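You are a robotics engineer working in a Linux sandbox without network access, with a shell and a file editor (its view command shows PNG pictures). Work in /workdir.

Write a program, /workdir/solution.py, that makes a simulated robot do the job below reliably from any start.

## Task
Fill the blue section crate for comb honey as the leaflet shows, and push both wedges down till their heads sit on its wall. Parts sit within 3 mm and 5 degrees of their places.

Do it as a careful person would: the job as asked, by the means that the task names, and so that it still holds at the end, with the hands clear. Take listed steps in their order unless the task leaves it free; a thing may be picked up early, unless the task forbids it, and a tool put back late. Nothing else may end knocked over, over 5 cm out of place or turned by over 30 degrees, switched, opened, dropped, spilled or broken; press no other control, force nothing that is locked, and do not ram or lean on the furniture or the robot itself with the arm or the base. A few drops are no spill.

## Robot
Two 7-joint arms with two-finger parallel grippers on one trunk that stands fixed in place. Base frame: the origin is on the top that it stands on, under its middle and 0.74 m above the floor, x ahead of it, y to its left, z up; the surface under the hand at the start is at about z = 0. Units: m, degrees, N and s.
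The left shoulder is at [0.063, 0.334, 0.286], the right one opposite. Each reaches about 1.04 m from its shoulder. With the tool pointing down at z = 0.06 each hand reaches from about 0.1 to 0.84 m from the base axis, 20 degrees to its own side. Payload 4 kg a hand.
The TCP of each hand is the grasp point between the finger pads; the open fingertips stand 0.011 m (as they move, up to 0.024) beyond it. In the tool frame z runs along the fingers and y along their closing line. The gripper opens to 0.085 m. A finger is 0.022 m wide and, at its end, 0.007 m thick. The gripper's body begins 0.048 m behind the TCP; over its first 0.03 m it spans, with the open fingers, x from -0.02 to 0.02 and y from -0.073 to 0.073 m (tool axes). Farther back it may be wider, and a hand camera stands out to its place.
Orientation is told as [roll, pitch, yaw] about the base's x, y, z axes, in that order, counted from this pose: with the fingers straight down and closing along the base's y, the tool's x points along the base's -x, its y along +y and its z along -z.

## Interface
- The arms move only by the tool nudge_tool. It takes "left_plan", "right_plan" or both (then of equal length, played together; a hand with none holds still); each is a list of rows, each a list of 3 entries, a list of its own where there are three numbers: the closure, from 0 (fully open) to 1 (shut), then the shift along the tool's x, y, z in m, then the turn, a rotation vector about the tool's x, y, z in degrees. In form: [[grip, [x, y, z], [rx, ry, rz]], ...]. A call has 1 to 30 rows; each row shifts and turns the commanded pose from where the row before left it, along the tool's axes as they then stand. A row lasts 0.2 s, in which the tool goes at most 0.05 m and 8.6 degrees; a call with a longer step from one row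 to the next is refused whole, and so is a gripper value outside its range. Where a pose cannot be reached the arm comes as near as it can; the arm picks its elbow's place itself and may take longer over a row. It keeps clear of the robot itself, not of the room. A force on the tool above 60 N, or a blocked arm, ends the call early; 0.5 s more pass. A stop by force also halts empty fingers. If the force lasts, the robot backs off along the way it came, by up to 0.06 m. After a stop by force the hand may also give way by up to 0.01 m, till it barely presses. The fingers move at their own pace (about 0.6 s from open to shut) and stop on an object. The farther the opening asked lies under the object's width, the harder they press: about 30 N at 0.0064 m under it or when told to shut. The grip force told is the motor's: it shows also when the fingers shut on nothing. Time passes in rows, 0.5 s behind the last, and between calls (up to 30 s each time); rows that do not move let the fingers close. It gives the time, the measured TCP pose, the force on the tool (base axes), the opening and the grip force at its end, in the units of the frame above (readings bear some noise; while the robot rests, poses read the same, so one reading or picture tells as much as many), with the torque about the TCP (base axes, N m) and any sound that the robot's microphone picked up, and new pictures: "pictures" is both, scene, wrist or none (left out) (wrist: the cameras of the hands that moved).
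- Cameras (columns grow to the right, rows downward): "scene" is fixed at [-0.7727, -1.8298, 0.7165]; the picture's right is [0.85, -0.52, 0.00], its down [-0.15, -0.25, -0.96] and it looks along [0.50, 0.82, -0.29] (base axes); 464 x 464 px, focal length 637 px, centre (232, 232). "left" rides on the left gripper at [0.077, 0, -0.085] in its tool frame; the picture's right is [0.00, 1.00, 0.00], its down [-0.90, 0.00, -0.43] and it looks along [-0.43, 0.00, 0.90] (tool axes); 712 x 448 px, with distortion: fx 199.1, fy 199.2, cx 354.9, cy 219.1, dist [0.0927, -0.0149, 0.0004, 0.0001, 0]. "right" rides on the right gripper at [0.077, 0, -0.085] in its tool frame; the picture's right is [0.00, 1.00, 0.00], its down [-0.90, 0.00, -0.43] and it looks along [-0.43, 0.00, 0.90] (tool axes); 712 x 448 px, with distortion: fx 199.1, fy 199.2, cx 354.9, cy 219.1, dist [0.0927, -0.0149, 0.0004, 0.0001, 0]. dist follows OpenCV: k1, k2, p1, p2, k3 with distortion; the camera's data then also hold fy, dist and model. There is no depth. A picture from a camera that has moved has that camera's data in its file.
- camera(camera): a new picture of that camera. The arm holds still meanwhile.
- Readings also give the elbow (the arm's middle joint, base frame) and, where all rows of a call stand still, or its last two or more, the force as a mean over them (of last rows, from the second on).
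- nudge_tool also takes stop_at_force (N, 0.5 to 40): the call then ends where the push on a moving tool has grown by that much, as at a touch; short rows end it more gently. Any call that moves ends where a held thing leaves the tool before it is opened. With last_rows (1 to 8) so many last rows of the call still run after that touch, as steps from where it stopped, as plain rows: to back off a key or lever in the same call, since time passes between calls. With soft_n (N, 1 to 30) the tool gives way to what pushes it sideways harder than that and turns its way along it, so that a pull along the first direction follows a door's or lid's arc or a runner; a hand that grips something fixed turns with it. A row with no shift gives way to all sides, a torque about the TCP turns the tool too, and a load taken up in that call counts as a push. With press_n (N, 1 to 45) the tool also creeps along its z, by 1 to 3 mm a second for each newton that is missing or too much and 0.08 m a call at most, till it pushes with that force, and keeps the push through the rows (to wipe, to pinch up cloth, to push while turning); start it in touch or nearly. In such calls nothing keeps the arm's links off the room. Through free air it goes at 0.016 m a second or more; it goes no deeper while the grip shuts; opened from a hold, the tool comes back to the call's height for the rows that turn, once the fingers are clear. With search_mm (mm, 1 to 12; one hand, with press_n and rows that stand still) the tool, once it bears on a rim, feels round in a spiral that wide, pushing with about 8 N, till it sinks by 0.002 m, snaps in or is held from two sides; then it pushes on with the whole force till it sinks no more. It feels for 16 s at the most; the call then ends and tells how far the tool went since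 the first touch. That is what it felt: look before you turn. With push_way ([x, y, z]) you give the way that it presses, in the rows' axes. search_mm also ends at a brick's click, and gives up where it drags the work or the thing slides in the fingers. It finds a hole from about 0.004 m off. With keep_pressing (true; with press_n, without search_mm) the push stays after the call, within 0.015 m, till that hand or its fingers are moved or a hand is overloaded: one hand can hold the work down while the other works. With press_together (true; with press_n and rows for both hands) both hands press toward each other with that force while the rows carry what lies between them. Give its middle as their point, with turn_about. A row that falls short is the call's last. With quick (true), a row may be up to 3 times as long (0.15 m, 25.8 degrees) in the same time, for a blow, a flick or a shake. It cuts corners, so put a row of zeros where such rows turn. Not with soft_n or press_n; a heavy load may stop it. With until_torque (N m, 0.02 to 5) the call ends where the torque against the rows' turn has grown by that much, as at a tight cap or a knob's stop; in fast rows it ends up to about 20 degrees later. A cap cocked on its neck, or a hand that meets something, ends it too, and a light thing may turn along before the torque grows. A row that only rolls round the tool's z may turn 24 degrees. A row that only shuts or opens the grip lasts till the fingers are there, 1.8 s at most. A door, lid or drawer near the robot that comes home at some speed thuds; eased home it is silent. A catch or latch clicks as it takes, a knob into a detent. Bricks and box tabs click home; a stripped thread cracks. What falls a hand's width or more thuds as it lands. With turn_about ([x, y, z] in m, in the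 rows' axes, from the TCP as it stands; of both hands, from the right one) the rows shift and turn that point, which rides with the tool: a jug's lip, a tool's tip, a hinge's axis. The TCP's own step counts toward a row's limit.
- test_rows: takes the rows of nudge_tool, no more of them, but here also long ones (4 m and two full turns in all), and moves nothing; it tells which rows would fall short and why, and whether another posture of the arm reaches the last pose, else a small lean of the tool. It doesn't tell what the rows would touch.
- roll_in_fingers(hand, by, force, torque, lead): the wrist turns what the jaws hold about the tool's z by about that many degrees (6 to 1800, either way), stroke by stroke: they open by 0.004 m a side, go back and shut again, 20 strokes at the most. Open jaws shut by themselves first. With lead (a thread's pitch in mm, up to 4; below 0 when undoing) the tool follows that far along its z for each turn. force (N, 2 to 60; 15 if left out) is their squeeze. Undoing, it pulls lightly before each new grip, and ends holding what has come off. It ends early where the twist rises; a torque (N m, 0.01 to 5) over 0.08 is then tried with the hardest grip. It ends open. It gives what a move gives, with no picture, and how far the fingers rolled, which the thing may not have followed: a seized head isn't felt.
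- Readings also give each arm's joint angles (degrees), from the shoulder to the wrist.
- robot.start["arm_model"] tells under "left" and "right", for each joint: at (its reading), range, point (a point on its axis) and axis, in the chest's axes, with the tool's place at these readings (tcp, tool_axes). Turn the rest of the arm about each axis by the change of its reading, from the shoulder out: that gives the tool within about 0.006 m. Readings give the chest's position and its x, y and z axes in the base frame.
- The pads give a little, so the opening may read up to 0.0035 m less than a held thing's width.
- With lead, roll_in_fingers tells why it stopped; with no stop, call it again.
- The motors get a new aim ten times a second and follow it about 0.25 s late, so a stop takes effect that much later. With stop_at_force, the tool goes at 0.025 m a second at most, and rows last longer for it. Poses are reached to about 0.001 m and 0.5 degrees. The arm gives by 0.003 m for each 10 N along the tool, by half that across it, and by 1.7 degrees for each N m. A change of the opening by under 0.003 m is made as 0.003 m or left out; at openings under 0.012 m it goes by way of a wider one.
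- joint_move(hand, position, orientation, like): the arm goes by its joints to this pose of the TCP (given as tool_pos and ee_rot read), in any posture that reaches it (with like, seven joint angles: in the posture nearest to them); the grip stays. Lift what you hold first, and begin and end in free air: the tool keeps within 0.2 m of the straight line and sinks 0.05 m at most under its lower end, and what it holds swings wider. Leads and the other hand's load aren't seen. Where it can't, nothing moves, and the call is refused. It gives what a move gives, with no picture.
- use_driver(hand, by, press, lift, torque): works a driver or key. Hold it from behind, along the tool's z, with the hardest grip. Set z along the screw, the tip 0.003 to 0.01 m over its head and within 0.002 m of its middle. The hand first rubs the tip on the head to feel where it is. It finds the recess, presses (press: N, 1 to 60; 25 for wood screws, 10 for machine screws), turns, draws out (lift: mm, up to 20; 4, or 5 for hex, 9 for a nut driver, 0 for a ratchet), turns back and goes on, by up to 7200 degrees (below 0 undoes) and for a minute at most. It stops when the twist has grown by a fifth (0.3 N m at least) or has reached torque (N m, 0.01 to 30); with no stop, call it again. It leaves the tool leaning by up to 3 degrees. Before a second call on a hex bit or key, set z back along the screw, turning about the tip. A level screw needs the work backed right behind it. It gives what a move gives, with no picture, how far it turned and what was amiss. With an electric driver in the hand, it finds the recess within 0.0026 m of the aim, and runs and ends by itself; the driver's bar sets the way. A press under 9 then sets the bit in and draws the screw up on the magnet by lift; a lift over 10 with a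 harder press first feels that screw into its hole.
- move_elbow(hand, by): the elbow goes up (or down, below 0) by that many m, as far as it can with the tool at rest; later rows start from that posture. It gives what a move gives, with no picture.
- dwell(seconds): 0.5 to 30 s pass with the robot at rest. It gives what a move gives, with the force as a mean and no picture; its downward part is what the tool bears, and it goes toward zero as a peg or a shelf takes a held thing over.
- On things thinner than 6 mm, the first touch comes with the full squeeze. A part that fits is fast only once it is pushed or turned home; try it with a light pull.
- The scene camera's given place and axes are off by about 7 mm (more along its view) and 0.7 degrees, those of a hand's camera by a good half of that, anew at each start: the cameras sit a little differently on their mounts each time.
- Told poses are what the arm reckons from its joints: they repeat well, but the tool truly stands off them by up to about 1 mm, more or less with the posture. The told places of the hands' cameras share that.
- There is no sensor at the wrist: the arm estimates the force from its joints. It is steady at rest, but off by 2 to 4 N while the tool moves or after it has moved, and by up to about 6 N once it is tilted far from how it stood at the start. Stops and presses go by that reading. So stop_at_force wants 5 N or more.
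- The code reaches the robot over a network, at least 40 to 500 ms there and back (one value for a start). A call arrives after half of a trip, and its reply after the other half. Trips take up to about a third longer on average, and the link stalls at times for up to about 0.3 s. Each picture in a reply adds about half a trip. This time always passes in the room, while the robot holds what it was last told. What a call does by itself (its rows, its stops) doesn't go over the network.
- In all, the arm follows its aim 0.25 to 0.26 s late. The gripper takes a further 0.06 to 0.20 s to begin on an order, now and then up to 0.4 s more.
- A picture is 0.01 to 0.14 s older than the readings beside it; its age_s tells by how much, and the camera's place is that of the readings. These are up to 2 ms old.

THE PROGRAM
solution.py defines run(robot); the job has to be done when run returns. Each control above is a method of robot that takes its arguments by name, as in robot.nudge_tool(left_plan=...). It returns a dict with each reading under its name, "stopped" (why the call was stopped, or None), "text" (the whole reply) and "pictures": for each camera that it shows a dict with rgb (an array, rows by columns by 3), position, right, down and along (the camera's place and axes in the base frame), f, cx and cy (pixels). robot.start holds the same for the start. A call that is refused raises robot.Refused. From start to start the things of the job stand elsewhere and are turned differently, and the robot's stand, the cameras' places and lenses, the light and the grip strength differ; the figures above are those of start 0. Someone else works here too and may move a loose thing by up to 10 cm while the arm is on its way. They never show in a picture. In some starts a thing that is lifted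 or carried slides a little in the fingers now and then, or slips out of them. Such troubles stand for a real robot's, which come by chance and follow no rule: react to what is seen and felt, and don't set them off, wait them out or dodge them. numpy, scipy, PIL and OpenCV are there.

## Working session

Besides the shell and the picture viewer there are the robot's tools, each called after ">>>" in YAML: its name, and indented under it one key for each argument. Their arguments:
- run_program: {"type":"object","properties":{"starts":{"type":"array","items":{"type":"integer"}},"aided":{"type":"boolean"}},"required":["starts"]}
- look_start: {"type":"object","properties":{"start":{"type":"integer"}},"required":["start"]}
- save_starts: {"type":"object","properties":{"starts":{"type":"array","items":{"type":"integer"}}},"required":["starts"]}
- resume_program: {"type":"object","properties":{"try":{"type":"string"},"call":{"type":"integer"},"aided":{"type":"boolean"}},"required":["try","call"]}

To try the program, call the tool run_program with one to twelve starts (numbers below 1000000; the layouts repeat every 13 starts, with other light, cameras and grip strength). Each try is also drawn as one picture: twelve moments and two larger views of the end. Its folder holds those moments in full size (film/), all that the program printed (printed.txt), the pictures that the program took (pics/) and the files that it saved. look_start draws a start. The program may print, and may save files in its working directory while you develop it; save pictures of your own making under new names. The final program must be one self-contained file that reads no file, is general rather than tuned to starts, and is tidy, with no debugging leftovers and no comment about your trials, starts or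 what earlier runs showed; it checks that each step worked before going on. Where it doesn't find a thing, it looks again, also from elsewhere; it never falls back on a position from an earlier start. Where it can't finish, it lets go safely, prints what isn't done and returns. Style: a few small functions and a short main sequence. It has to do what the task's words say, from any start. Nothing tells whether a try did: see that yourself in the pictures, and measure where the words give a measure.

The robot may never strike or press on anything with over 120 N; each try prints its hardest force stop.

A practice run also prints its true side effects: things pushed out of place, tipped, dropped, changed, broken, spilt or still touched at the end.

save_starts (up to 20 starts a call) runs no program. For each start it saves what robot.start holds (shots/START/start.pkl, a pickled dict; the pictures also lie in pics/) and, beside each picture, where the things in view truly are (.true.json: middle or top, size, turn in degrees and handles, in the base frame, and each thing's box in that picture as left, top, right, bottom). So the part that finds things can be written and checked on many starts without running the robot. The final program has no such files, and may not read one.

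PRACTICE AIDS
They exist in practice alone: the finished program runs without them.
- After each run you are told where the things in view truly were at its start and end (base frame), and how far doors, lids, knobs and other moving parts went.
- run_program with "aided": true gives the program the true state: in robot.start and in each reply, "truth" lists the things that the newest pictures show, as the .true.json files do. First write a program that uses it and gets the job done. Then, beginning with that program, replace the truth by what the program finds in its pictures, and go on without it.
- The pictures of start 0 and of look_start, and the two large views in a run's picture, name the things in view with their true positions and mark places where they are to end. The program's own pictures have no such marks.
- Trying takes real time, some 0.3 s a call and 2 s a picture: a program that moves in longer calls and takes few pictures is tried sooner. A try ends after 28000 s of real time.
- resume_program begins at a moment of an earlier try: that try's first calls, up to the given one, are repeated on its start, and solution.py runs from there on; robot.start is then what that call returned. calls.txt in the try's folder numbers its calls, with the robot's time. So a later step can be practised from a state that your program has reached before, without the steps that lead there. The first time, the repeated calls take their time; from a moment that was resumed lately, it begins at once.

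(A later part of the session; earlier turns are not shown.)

View /workdir/runs/024_start407/film.png

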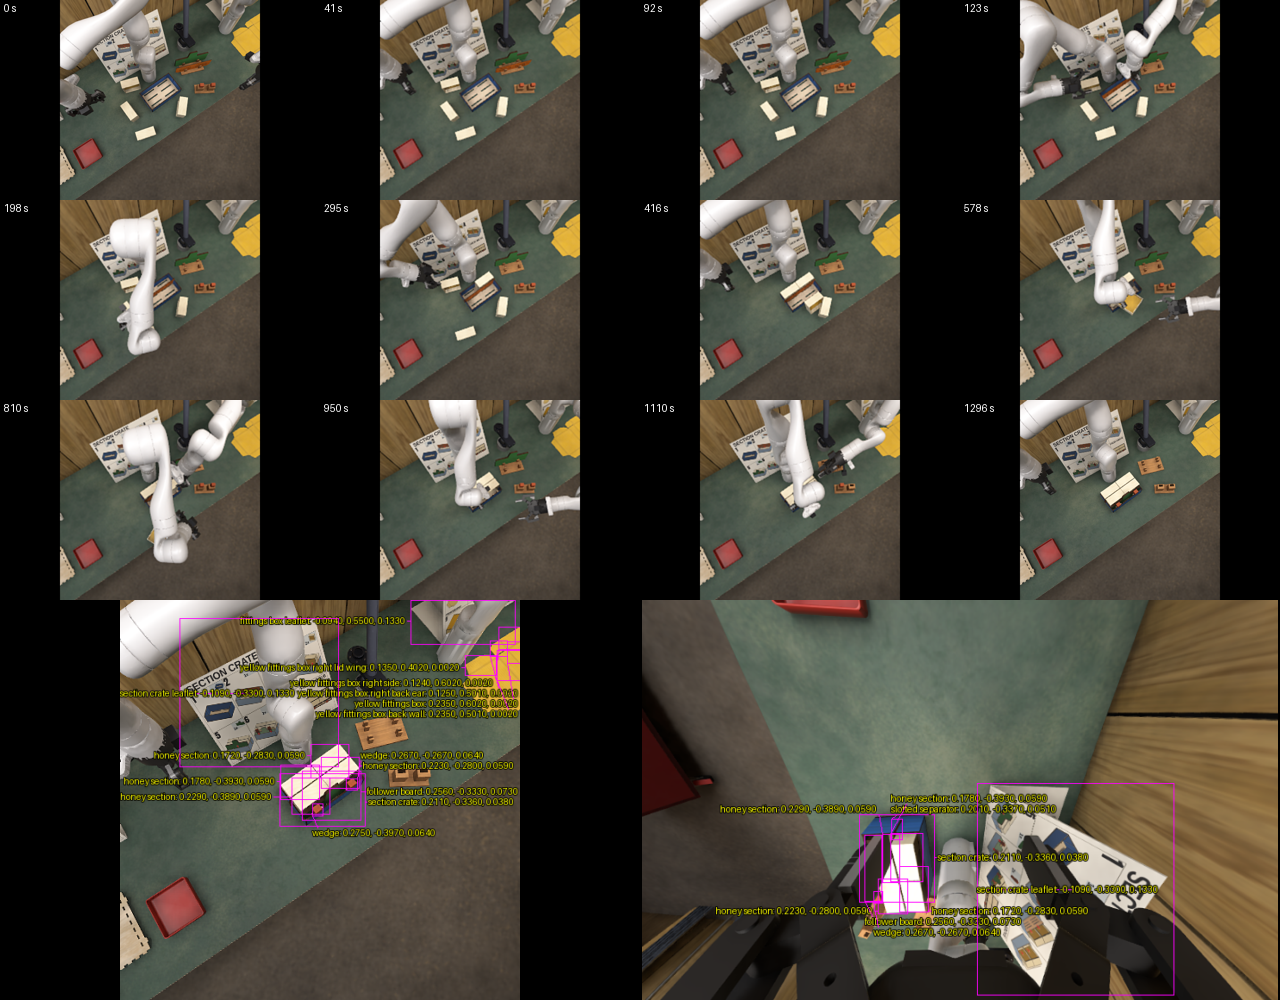

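```bash
cd /workdir; grep -n camera runs/024_start407/calls.txt | awk -F'[ :]+' '{printf "%s ", $0; print ""}' | sed -n '62,135p' | cut -c1-60 | paste - - - | cut -c1-200; ls runs/024_start407/pics | grep png | sed -n '66,140p' | tr '\n' ' '
```

```text
205:205 429.5 s camera 	212:212 444.7 s camera 	215:215 448.2 s camera 
218:218 452.1 s camera 	221:221 456.9 s camera 	224:224 460.9 s camera 
227:227 465.5 s camera 	232:232 480.2 s camera 	235:235 484.1 s camera 
238:238 488.8 s camera 	241:241 493.4 s camera 	247:247 522.3 s camera 
250:250 528.1 s camera 	260:260 549.2 s camera 	261:261 549.6 s camera 
264:264 553.2 s camera 	265:265 553.6 s camera 	268:268 557.4 s camera 
269:269 557.9 s camera 	272:272 561.3 s camera 	273:273 561.8 s camera 
276:276 565.3 s camera 	277:277 565.8 s camera 	280:280 569.7 s camera 
281:281 570.1 s camera 	284:284 573.6 s camera 	285:285 574.1 s camera 
288:288 577.7 s camera 	289:289 578.1 s camera 	292:292 582.0 s camera 
293:293 582.5 s camera 	302:302 599.9 s camera 	305:305 608.9 s camera 
310:310 621.1 s camera 	317:317 638.4 s camera 	320:320 642.3 s camera 
323:323 646.8 s camera 	326:326 651.1 s camera 	329:329 656.1 s camera 
332:332 661.8 s camera 	338:338 685.2 s camera 	343:343 698.5 s camera 
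346:346 703.2 s camera 	349:349 707.5 s camera 	357:357 738.5 s camera 
360:360 744.4 s camera 	369:369 761.2 s camera 	370:370 761.7 s camera 
373:373 764.8 s camera 	374:374 765.2 s camera 	377:377 770.2 s camera 
378:378 770.6 s camera 	381:381 774.6 s camera 	382:382 775.0 s camera 
385:385 781.1 s camera 	386:386 781.6 s camera 	389:389 785.1 s camera 
390:390 785.6 s camera 	395:395 792.2 s camera 	396:396 792.7 s camera 
404:404 826.2 s camera 	407:407 831.9 s camera 	416:416 861.8 s camera 
419:419 866.4 s camera 	422:422 870.0 s camera 	425:425 873.8 s camera 
435:435 903.6 s camera 	438:438 909.3 s camera 	448:448 931.4 s camera 
449:449 931.9 s camera 	452:452 935.2 s camera 	453:453 935.6 s camera 
456:456 940.6 s camera 	457:457 941.1 s camera 	
247_right.png 250_right.png 253_right.png 256_right.png 259_right.png 263_right.png 268_right.png 271_right.png 275_right.png 278_right.png 285_right.png 288_right.png 299_right.png 300_left.png 303_right.png 304_left.png 307_right.png 308_left.png 311_right.png 312_left.png 315_right.png 316_left.png 319_right.png 320_left.png 323_right.png 324_left.png 327_right.png 328_left.png 332_right.png 333_left.png 342_left.png 346_right.png 351_left.png 358_right.png 362_right.png 365_right.png 368_right.png 371_right.png 374_right.png 381_left.png 386_right.png 389_right.png 392_right.png 401_left.png 404_left.png 414_left.png 415_right.png 418_left.png 419_right.png 422_left.png 423_right.png 426_left.png 427_right.png 430_left.png 431_right.png 434_left.png 435_right.png 440_left.png 441_right.png 450_right.png 453_right.png 463_right.png 466_right.png 469_right.png 472_right.png 483_right.png 486_right.png 496_right.png 497_left.png 500_right.png 501_left.png 504_right.png 505_left.png 508_right.png 509_left.png 
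```

```bash
cd /workdir/runs/024_start407/pics; python - <<'E'
import cv2,numpy as np
ims=[cv2.imread(f+'.png')[::-1,::-1] for f in ('288_right','300_left','320_left','404_left','415_right','423_right')]
ims=[cv2.resize(i[20:400,160:560],None,fx=1.3,fy=1.3,interpolation=cv2.INTER_CUBIC) for i in ims]
cv2.imwrite('/tmp/m.png',np.vstack([np.hstack(ims[:3]),np.hstack(ims[3:])]))
E
```

```text
(no output)
```

View /tmp/m.png

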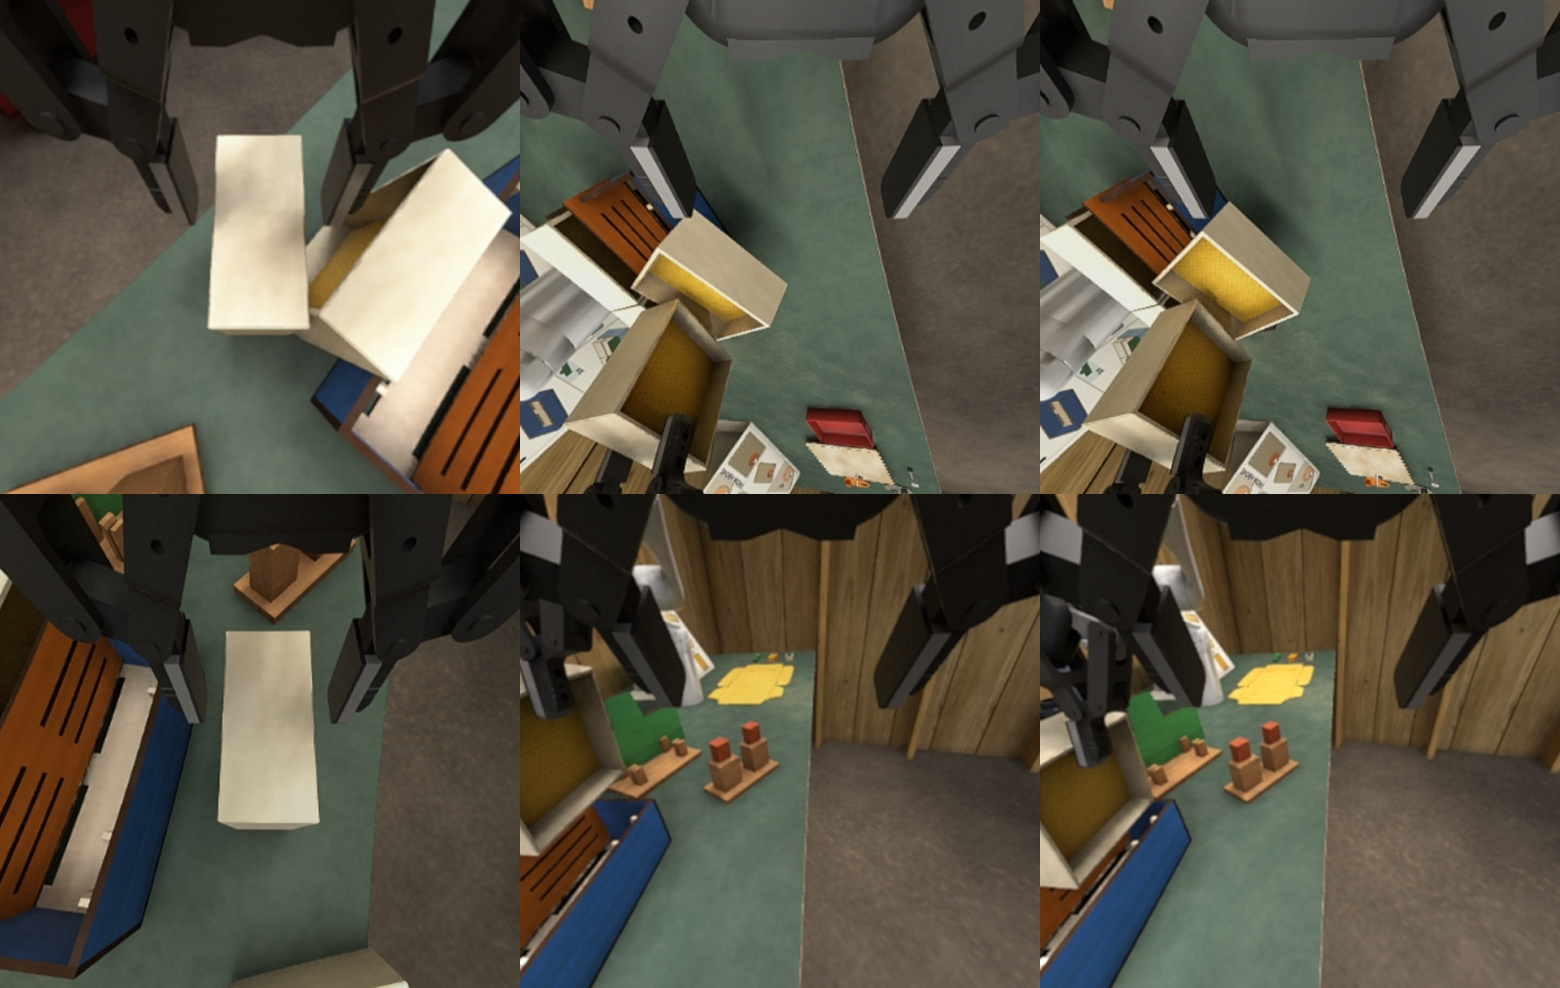

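```bash
cd /workdir/runs; cat 024_start403/printed.txt; awk '{printf "%s:%s:%s ", $1,$2,substr($4,1,3)}' 024_start403/calls.txt | cut -d' ' -f 300-520; echo; ls 024_start403/pics | grep png | sed -n '88,150p' | tr '\n' ' '; cat 024_start403/pics/$(ls 024_start403/pics | grep json | tail -1)
```

```text
Trouble: lost sight of the wedge in the hand
Trouble: the wedge slipped out
The crate is filled and wedged.
300:532.9:cam 301:534.3:nud 302:535.4:dwe 303:535.5:cam 304:535.7:cam 305:539.7:nud 306:540.8:dwe 307:540.9:cam 308:541.0:cam 309:543.8:nud 310:544.9:dwe 311:545.0:cam 312:545.1:cam 313:549.5:nud 314:550.6:dwe 315:550.7:cam 316:550.9:cam 317:552.4:nud 318:553.5:dwe 319:553.5:cam 320:553.7:cam 321:555.5:nud 322:556.5:dwe 323:556.6:cam 324:556.8:cam 325:558.8:nud 326:560.6:nud 327:561.6:nud 328:562.6:dwe 329:562.7:cam 330:562.9:cam 331:568.2:joi 332:572.4:joi 333:575.0:joi 334:577.6:joi 335:578.8:joi 336:579.8:nud 337:583.1:joi 338:584.2:dwe 339:584.3:cam 340:588.1:nud 341:589.2:dwe 342:589.3:cam 343:591.4:nud 344:593.3:nud 345:596.3:nud 346:597.3:nud 347:602.0:joi 348:604.3:joi 349:605.9:joi 350:606.6:nud 351:608.2:joi 352:611.6:joi 353:614.7:joi 354:616.3:joi 355:617.4:dwe 356:617.5:cam 357:617.7:cam 358:621.5:nud 359:622.5:dwe 360:622.6:cam 361:622.8:cam 362:628.7:nud 363:629.8:dwe 364:629.9:cam 365:630.0:cam 366:636.2:nud 367:637.3:dwe 368:637.5:cam 369:637.7:cam 370:645.7:nud 371:647.4:joi 372:650.7:joi 373:653.9:joi 374:655.0:joi 375:656.1:joi 376:658.2:joi 377:661.9:joi 378:663.7:joi 379:664.7:nud 380:667.6:joi 381:670.7:joi 382:673.9:joi 383:678.1:joi 384:681.3:joi 385:682.4:dwe 386:682.5:cam 387:682.7:cam 388:685.7:nud 389:686.8:dwe 390:686.9:cam 391:687.0:cam 392:689.0:nud 393:690.1:dwe 394:690.2:cam 395:690.4:cam 396:692.5:nud 397:693.6:dwe 398:693.7:cam 399:693.9:cam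 400:695.4:nud 401:696.4:nud 402:698.4:nud 403:699.4:nud 404:701.0:nud 405:705.4:nud 406:706.8:joi 407:707.9:dwe 408:707.9:cam 409:711.1:joi 410:713.9:joi 411:716.6:joi 412:719.8:joi 413:723.6:joi 414:726.6:joi 415:727.7:dwe 416:727.8:cam 417:732.2:joi 418:734.7:joi 419:737.3:joi 420:738.4:dwe 421:738.5:cam 422:741.5:joi 423:744.2:joi 424:748.8:joi 425:750.2:joi 426:751.5:nud 427:752.6:dwe 428:752.7:cam 429:754.9:joi 430:756.0:dwe 431:756.0:cam 432:758.5:joi 433:759.6:dwe 434:759.7:cam 435:762.8:joi 436:763.8:dwe 437:763.9:cam 438:766.1:joi 439:767.2:dwe 440:767.3:cam 441:770.3:joi 442:771.4:dwe 443:771.5:cam 444:775.4:joi 445:780.4:joi 446:786.5:nud 447:794.8:joi 448:795.9:dwe 449:796.0:cam 450:799.9:nud 451:800.9:dwe 452:801.0:cam 453:803.1:nud 454:804.8:nud 455:808.0:nud 456:809.0:nud 457:812.9:joi 458:814.3:joi 459:819.0:joi 460:822.9:joi 461:827.1:joi 462:827.8:nud 463:831.0:nud 464:832.1:dwe 465:832.2:cam 466:837.3:joi 467:838.4:dwe 468:838.5:cam 469:843.1:joi 470:845.6:joi 471:848.3:joi 472:849.4:dwe 473:849.5:cam 474:852.4:joi 475:855.1:joi 476:860.2:joi 477:861.5:joi 478:862.9:nud 479:864.0:dwe 480:864.1:cam 481:866.2:joi 482:867.3:dwe 483:867.4:cam 484:869.6:joi 485:870.7:dwe 486:870.7:cam 487:873.8:joi 488:874.9:dwe 489:875.0:cam 490:878.6:joi 491:879.7:dwe 492:879.8:cam 493:883.9:joi 494:885.0:dwe 495:885.1:cam 496:888.1:joi 497:891.2:joi 498:894.4:joi 499:895.5:dwe 500:895.6:cam 501:898.3:joi 502:899.3:dwe 503:899.4:cam 504:901.6:joi 505:902.7:dwe 506:902.8:cam 507:905.7:joi 508:906.8:dwe 509:906.9:cam 510:910.1:joi 511:914.1:joi 512:924.0:nud 513:927.3:joi 514:928.4:dwe 515:928.5:cam 516:932.6:nud 517:933.7:dwe 518:933.8:cam 519:935.8:nud 520:937.5:nud

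302_right.png 305_left.png 306_right.png 312_left.png 313_right.png 321_right.png 325_right.png 337_right.png 338_left.png 342_right.png 343_left.png 346_right.png 347_left.png 350_right.png 351_left.png 354_right.png 355_left.png 358_right.png 359_left.png 362_right.png 363_left.png 369_right.png 370_left.png 379_right.png 382_right.png 397_right.png 398_left.png 401_right.png 402_left.png 406_right.png 407_left.png 410_right.png 411_left.png 429_right.png 430_left.png 433_right.png 434_left.png 437_right.png 438_left.png 441_right.png 442_left.png 452_right.png 460_left.png 466_left.png 473_right.png 476_right.png 479_right.png 482_right.png 485_right.png 488_right.png 495_right.png 498_right.png 512_left.png 515_right.png 520_left.png 527_right.png 531_right.png 534_right.png 537_right.png 540_right.png 543_right.png 548_right.png 551_right.png {"position": [0.2483, -0.6557, 0.3639], "right": [-0.8648, -0.502, -0.0051], "down": [-0.455, 0.7796, 0.4303], "along": [-0.212, 0.3745, -0.9026], "f": 199.1, "cx": 354.9, "cy": 219.1, "fy": 199.2, "dist": [0.0927, -0.0149, 0.0004, 0.0001, 0], "model": "radial", "age_s": 0.03}
```

View /workdir/runs/024_start403/film.png

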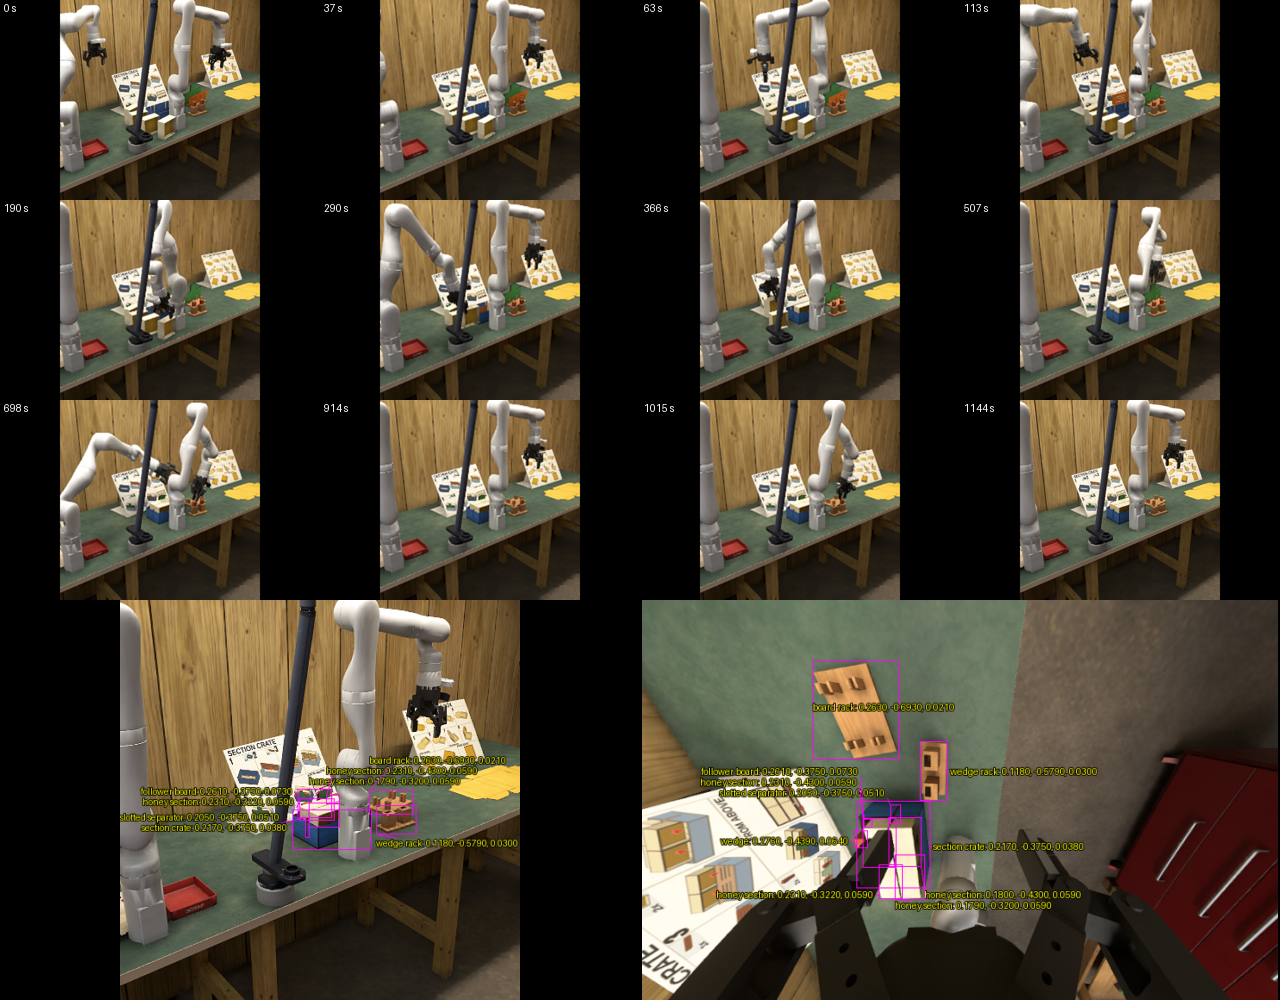

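```bash
cd /workdir/runs/024_start403/pics; python - <<'E'
import cv2,numpy as np
ims=[cv2.imread(f+'.png')[::-1,::-1] for f in ('401_right','406_right','410_right','402_left','407_left','411_left')]
ims=[cv2.resize(i[40:400,160:560],None,fx=1.3,fy=1.3,interpolation=cv2.INTER_CUBIC) for i in ims]
cv2.imwrite('/tmp/m.png',np.vstack([np.hstack(ims[:3]),np.hstack(ims[3:])]))
E
cd ../..; cat 024_start404/printed.txt;  awk '{printf "%s:%.0f:%s ", $1,$2,substr($4,1,1)}' 024_start404/calls.txt | cut -d' ' -f 270-680; ls 024_start404/pics | grep png | sed -n '88,200p' | sed 's/.png//; s/_left/l/; s/_right/r/' | tr '\n' ' '
```

```text
Trouble: the left arm can't get there: it found no way there; nothing moved
Trouble: the follower slipped out
Trouble: lost sight of the wedge in the hand
The crate is filled and wedged.
270:676:c 271:680:j 272:682:j 273:687:j 274:691:j 275:695:j 276:696:d 277:697:c 278:701:j 279:703:d 280:703:c 281:708:j 282:709:d 283:710:c 284:711:j 285:714:j 286:717:j 287:722:j 288:735:n 289:738:j 290:740:d 291:740:c 292:744:n 293:746:d 294:746:c 295:748:n 296:750:n 297:753:n 298:754:n 299:757:j 300:760:j 301:764:j 302:767:j 303:768:n 304:771:j 305:773:j 306:775:d 307:775:c 308:776:c 309:777:n 310:779:d 311:779:c 312:779:c 313:783:n 314:784:d 315:785:c 316:785:c 317:788:n 318:789:d 319:790:c 320:790:c 321:795:n 322:796:d 323:796:c 324:797:c 325:800:n 326:801:d 327:801:c 328:802:c 329:804:n 330:806:n 331:807:n 332:808:d 333:809:c 334:809:c 335:812:j 336:817:j 337:822:j 338:823:n 339:826:j 340:831:j 341:832:j 342:833:d 343:834:c 344:838:n 345:839:d 346:840:c 347:842:n 348:844:n 349:847:n 350:848:n 351:850:j 352:854:j 353:856:j 354:857:n 355:860:j 356:863:j 357:864:d 358:865:c 359:865:c 360:867:n 361:868:d 362:869:c 363:869:c 364:873:n 365:874:d 366:874:c 367:875:c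 368:878:n 369:879:d 370:879:c 371:880:c 372:884:n 373:886:d 374:886:c 375:887:c 376:889:n 377:890:d 378:891:c 379:891:c 380:893:n 381:894:d 382:895:c 383:895:c 384:897:n 385:900:n 386:901:n 387:902:d 388:902:c 389:903:c 390:905:j 391:910:j 392:915:j 393:917:j 394:918:n 395:920:j 396:924:j 397:926:d 398:926:c 399:931:n 400:932:d 401:932:c 402:935:n 403:936:n 404:940:n 405:941:n 406:942:n 407:943:n 408:945:d 409:945:c 410:948:j 411:953:j 412:957:j 413:958:d 414:959:c 415:964:j 416:966:n 417:967:d 418:968:c 419:972:j 420:973:d 421:973:c 422:978:j 423:979:d 424:980:c 425:985:j 426:986:d 427:986:c 428:990:j 429:993:j 430:998:j 431:1001:j 432:1006:j 433:1007:n 434:1008:d 435:1009:c 436:1013:j 437:1015:d 438:1015:c 439:1020:j 440:1022:d 441:1022:c 442:1024:j 443:1027:j 444:1030:j 445:1035:j 446:1040:n 447:1043:j 448:1047:j 449:1048:d 450:1049:c 451:1053:n 452:1054:d 453:1055:c 454:1057:n 455:1059:n 456:1062:n 457:1063:n 458:1064:j 459:1068:j 460:1069:n 461:1072:j 462:1074:j 463:1076:j 464:1077:d 465:1078:c 466:1078:c 467:1080:n 468:1081:d 469:1081:c 470:1082:c 471:1086:n 472:1088:d 473:1088:c 474:1089:c 475:1091:n 476:1092:d 477:1092:c 478:1093:c 479:1096:n 480:1098:d 481:1098:c 482:1098:c 483:1103:n 484:1105:d 485:1105:c 486:1106:c 487:1108:n 488:1110:d 489:1110:c 490:1111:c 491:1114:n 492:1116:n 493:1117:n 494:1118:d 495:1118:c 496:1119:c 497:1128:j 498:1133:j 499:1138:j 500:1140:j 501:1141:n 502:1146:j 503:1150:j 504:1151:j 505:1153:d 506:1153:c 507:1158:n 508:1159:d 509:1159:c 510:1162:n 511:1164:n 512:1167:n 513:1168:n 514:1173:j 515:1175:j 516:1176:j 517:1178:n 518:1182:j 519:1186:j 520:1187:d 521:1188:c 522:1188:c 523:1190:n 524:1191:d 525:1192:c 526:1192:c 527:1196:n 528:1197:d 529:1198:c 530:1198:c 531:1202:n 532:1203:d 533:1204:c 534:1204:c 535:1210:n 536:1212:n 537:1213:n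 538:1214:d 539:1214:c 540:1215:c 541:1220:j 542:1224:j 543:1225:n 544:1235:j 545:1236:d 546:1237:c 547:1241:n 548:1242:d 549:1243:c 550:1245:n 551:1247:n 552:1250:n 553:1252:n 554:1254:j 555:1255:n 556:1259:j 557:1262:j 558:1264:d 559:1264:c 560:1264:c 561:1270:n 562:1272:d 563:1272:c 564:1273:c 565:1279:n 566:1280:d 567:1280:c 568:1281:c 569:1288:n 570:1290:d 571:1290:c 572:1291:c 573:1296:n 574:1298:d 575:1298:c 576:1299:c 577:1305:n 578:1307:d 579:1307:c 580:1308:c 581:1316:n 582:1320:j 583:1324:j 584:1326:j 585:1326:n 586:1331:j 587:1333:d 588:1333:c 589:1334:c 590:1337:n 591:1338:d 592:1339:c 593:1339:c 594:1342:n 595:1343:d 596:1343:c 597:1344:c 598:1346:n 599:1348:d 600:1348:c 601:1349:c 602:1352:n 603:1354:n 604:1356:n 605:1357:n 606:1362:n 607:1367:n 608:1371:j 609:1372:d 610:1372:c 611:1374:j 612:1377:j 613:1380:j 614:1385:j 615:1386:d 616:1387:c 617:1392:j 618:1394:n 619:1395:d 620:1395:c 621:1399:j 622:1401:d 623:1401:c 624:1406:j 625:1407:d 626:1407:c 627:1413:j 628:1414:d 629:1414:c 630:1418:j 631:1421:j 632:1426:j 633:1430:j 634:1434:j 635:1436:d 636:1436:c 637:1441:j 638:1442:d 639:1443:c 640:1449:j 641:1450:d 642:1450:c 643:1452:j 644:1455:j 645:1458:j 646:1463:j 647:1469:n 648:1470:j 649:1475:j 650:1478:j 651:1481:j 652:1483:j 653:1484:d 654:1484:c 655:1489:n 656:1490:d 657:1490:c 658:1493:n 659:1495:n 660:1498:n 661:1499:n 662:1502:j 663:1503:n 664:1506:j 665:1509:j 666:1510:d 667:1510:c 668:1511:c 669:1514:n 670:1516:d 671:1516:c 672:1517:c 673:1520:n 674:1522:d 675:1522:c 676:1523:c 677:1529:n 678:1530:d 679:1530:c 680:1531:c
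367r 370l 371r 374l 375r 381l 382r 391r 394r 407r 408l 411r 412l 415r 416l 419r 420l 423r 424l 427r 428l 432r 433l 438r 439l 448l 451l 460r 465l 469l 472l 475l 478l 487r 490r 493r 503r 506r 518r 519l 522r 523l 526r 527l 530r 531l 534r 535l 539r 540l 543r 544l 549r 550l 560l 563l 576l 577r 580l 581r 584l 585r 588l 589r 594l 595r 602l 605l 615l 616r 619l 620r 623l 624r 628l 629r 632l 633r 636l 637r 645l 646r 649l 650r 653l 654r 657l 658r 668r 674l 678l 681l 684l 687l 695r 698r 701r 713l 716l 727l 728r 731l 732r 735l 736r 739l 740r 743l 744r 747l 748r 751l 752r 
```

View /tmp/m.png

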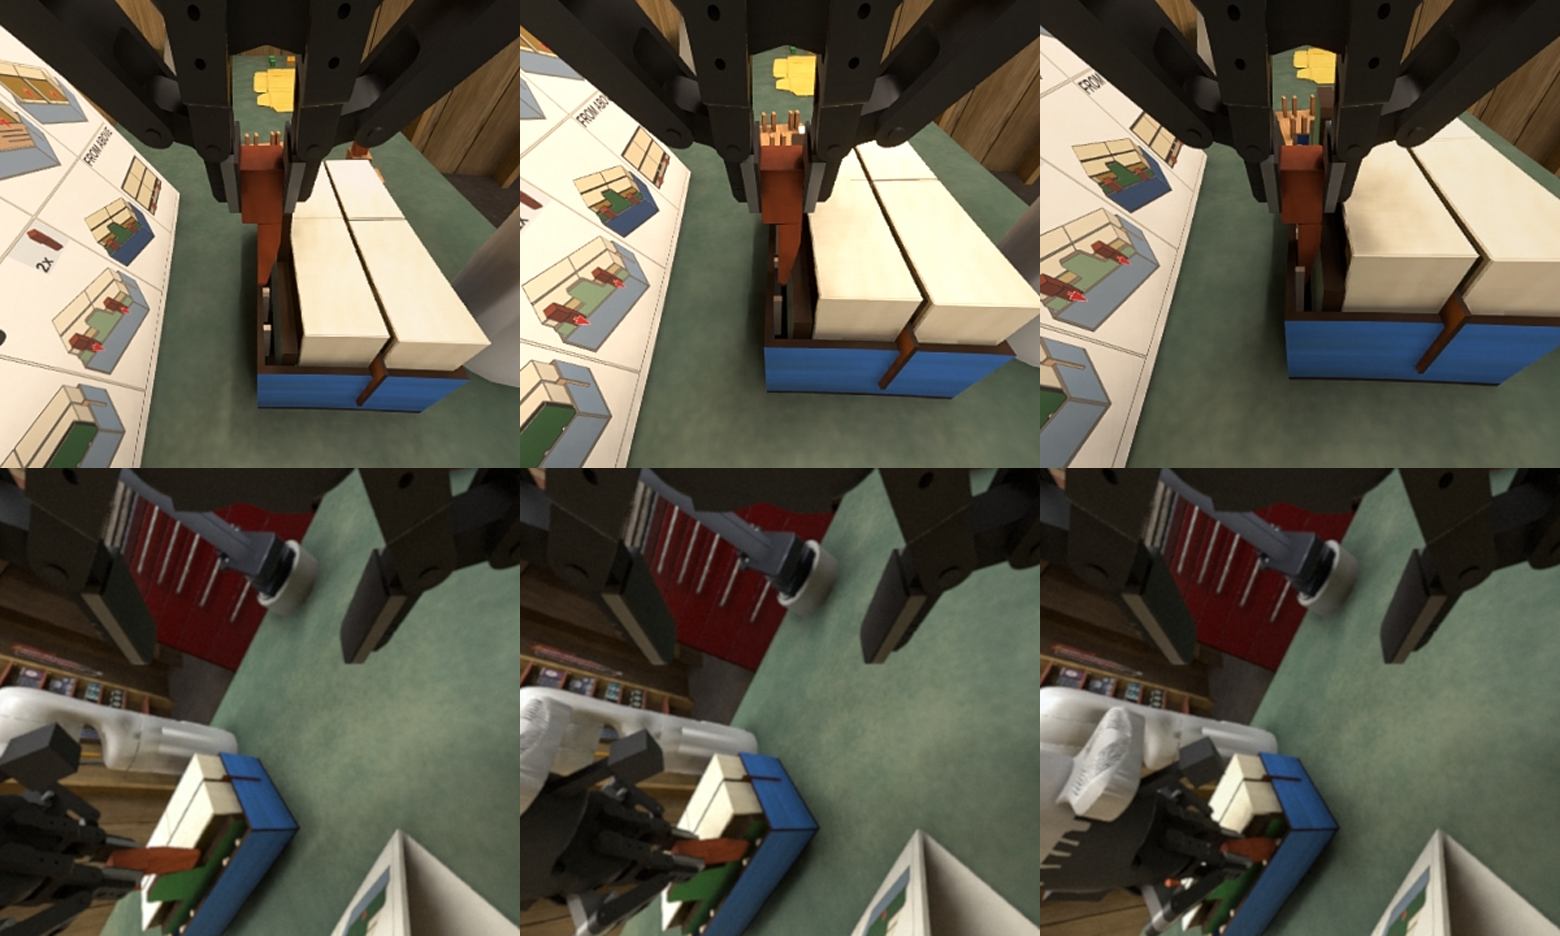

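```bash
cd /workdir/runs/024_start404/pics; python - <<'E'
import cv2,numpy as np
ims=[cv2.imread(f+'.png')[::-1,::-1] for f in ('615_left','632_left','636_left','616_right','633_right','637_right')]
ims=[cv2.resize(i[40:400,160:560],None,fx=1.1,fy=1.1,interpolation=cv2.INTER_CUBIC) for i in ims]
cv2.imwrite('/tmp/m.png',np.vstack([np.hstack(ims[:3]),np.hstack(ims[3:])]))
E
cd ..; awk '{printf "%s:%.0f:%s ", $1,$2,substr($4,1,1)}' calls.txt | cut -d' ' -f 40-272; ls pics | grep png | sed -n '1,88p' | sed 's/.png//; s/_left/l/; s/_right/r/' | tr '\n' ' '
```

```text
40:113:j 41:114:d 42:115:c 43:119:j 44:121:d 45:121:c 46:123:j 47:127:j 48:132:j 49:136:j 50:141:j 51:142:j 52:143:d 53:144:c 54:146:j 55:148:d 56:148:c 57:150:j 58:153:j 59:156:j 60:161:j 61:170:n 62:175:j 63:177:j 64:181:j 65:183:j 66:185:d 67:185:c 68:190:n 69:191:d 70:191:c 71:194:n 72:195:n 73:199:n 74:201:n 75:215:j 76:221:j 77:227:j 78:228:n 79:232:j 80:234:j 81:236:d 82:236:c 83:236:c 84:238:n 85:240:d 86:240:c 87:240:c 88:244:n 89:245:d 90:245:c 91:246:c 92:250:n 93:251:d 94:251:c 95:252:c 96:255:n 97:256:d 98:257:c 99:257:c 100:259:n 101:261:d 102:261:c 103:262:c 104:264:n 105:266:n 106:267:n 107:268:d 108:269:c 109:269:c 110:294:j 111:296:j 112:298:n 113:304:j 114:309:j 115:314:j 116:316:d 117:316:c 118:320:n 119:322:d 120:322:c 121:325:n 122:327:n 123:330:n 124:331:n 125:339:j 126:342:j 127:345:j 128:348:j 129:349:n 130:380:d 131:380:c 132:382:n 133:383:d 134:384:c 135:387:n 136:389:d 137:389:c 138:392:n 139:393:d 140:393:c 141:398:n 142:399:d 143:399:c 144:401:n 145:402:d 146:402:c 147:405:n 148:407:n 149:408:n 150:410:d 151:410:c 152:425:n 153:433:j 154:436:j 155:440:j 156:442:j 157:443:d 158:444:c 159:448:n 160:449:d 161:450:c 162:452:n 163:454:n 164:457:n 165:459:n 166:465:j 167:468:j 168:472:j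 169:475:j 170:476:n 171:481:j 172:482:d 173:482:c 174:483:c 175:485:n 176:486:d 177:487:c 178:487:c 179:491:n 180:492:d 181:493:c 182:493:c 183:496:n 184:497:d 185:498:c 186:498:c 187:505:n 188:506:d 189:506:c 190:507:c 191:511:n 192:512:d 193:513:c 194:513:c 195:515:n 196:517:d 197:517:c 198:518:c 199:520:n 200:522:n 201:523:n 202:525:d 203:525:c 204:526:c 205:539:j 206:540:n 207:542:j 208:547:j 209:552:j 210:554:j 211:556:d 212:556:c 213:560:n 214:562:d 215:562:c 216:565:n 217:567:n 218:570:n 219:571:n 220:574:j 221:577:j 222:578:n 223:582:j 224:584:j 225:585:n 226:589:j 227:595:j 228:597:j 229:598:d 230:599:c 231:599:c 232:604:n 233:606:d 234:606:c 235:607:c 236:609:n 237:610:d 238:611:c 239:611:c 240:614:n 241:615:d 242:616:c 243:616:c 244:618:n 245:620:n 246:622:n 247:623:n 248:626:n 249:630:n 250:634:j 251:635:d 252:635:c 253:638:j 254:642:j 255:647:j 256:648:d 257:649:c 258:654:j 259:655:n 260:657:d 261:657:c 262:661:j 263:663:d 264:663:c 265:668:j 266:669:d 267:669:c 268:675:j 269:676:d 270:676:c 271:680:j 272:682:j
000l 000r 000_scene 006l 012r 016l 019l 023l 027l 031l 042r 046r 057l 061l 071r 074r 089l 093l 107l 108r 112l 113r 116l 117r 120l 121r 125l 126r 129l 130r 135l 137r 147l 150l 164l 167l 170l 173l 176l 180l 185l 193l 197l 210l 211r 214l 215r 218l 219r 223l 224r 227l 228r 231l 232r 235l 236r 242l 243r 252l 255l 272l 273r 276l 277r 280l 281r 285l 286r 295l 301r 305l 308l 311l 314l 322r 325r 328r 337l 340l 354l 355r 358l 359r 362l 363r 366l 367r 
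```

View /tmp/m.png

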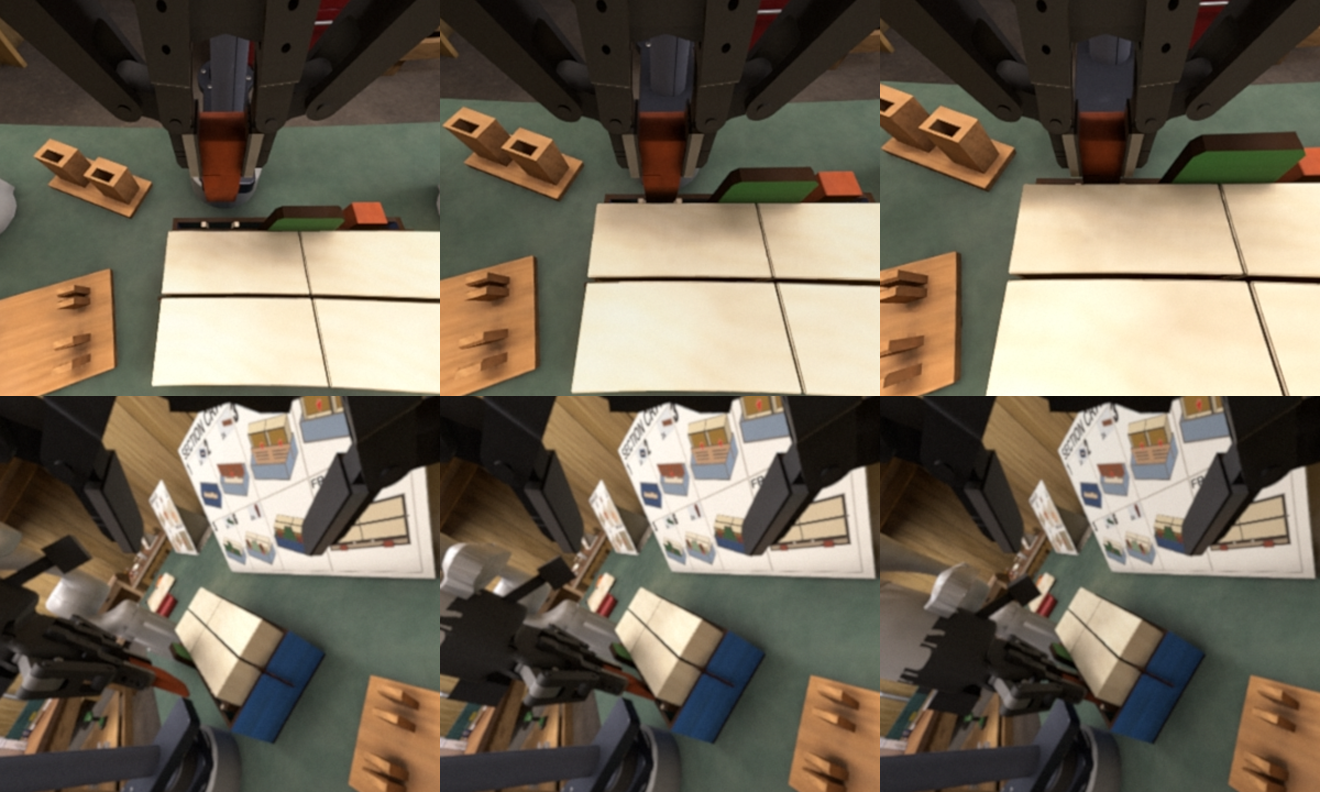

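```bash
cd /workdir/runs/024_start407/pics; python - <<'E'
import cv2,numpy as np
ims=[cv2.imread(f+'.png')[::-1,::-1] for f in ('268_right','271_right','285_right','299_right','307_right','315_right','327_right','333_left','368_right')]
ims=[cv2.resize(i[20:430,110:610],None,fx=0.9,fy=0.9,interpolation=cv2.INTER_AREA) for i in ims]
cv2.imwrite('/tmp/m.png',np.vstack([np.hstack(ims[i:i+3]) for i in (0,3,6)]))
E
```

```text
(no output)
```

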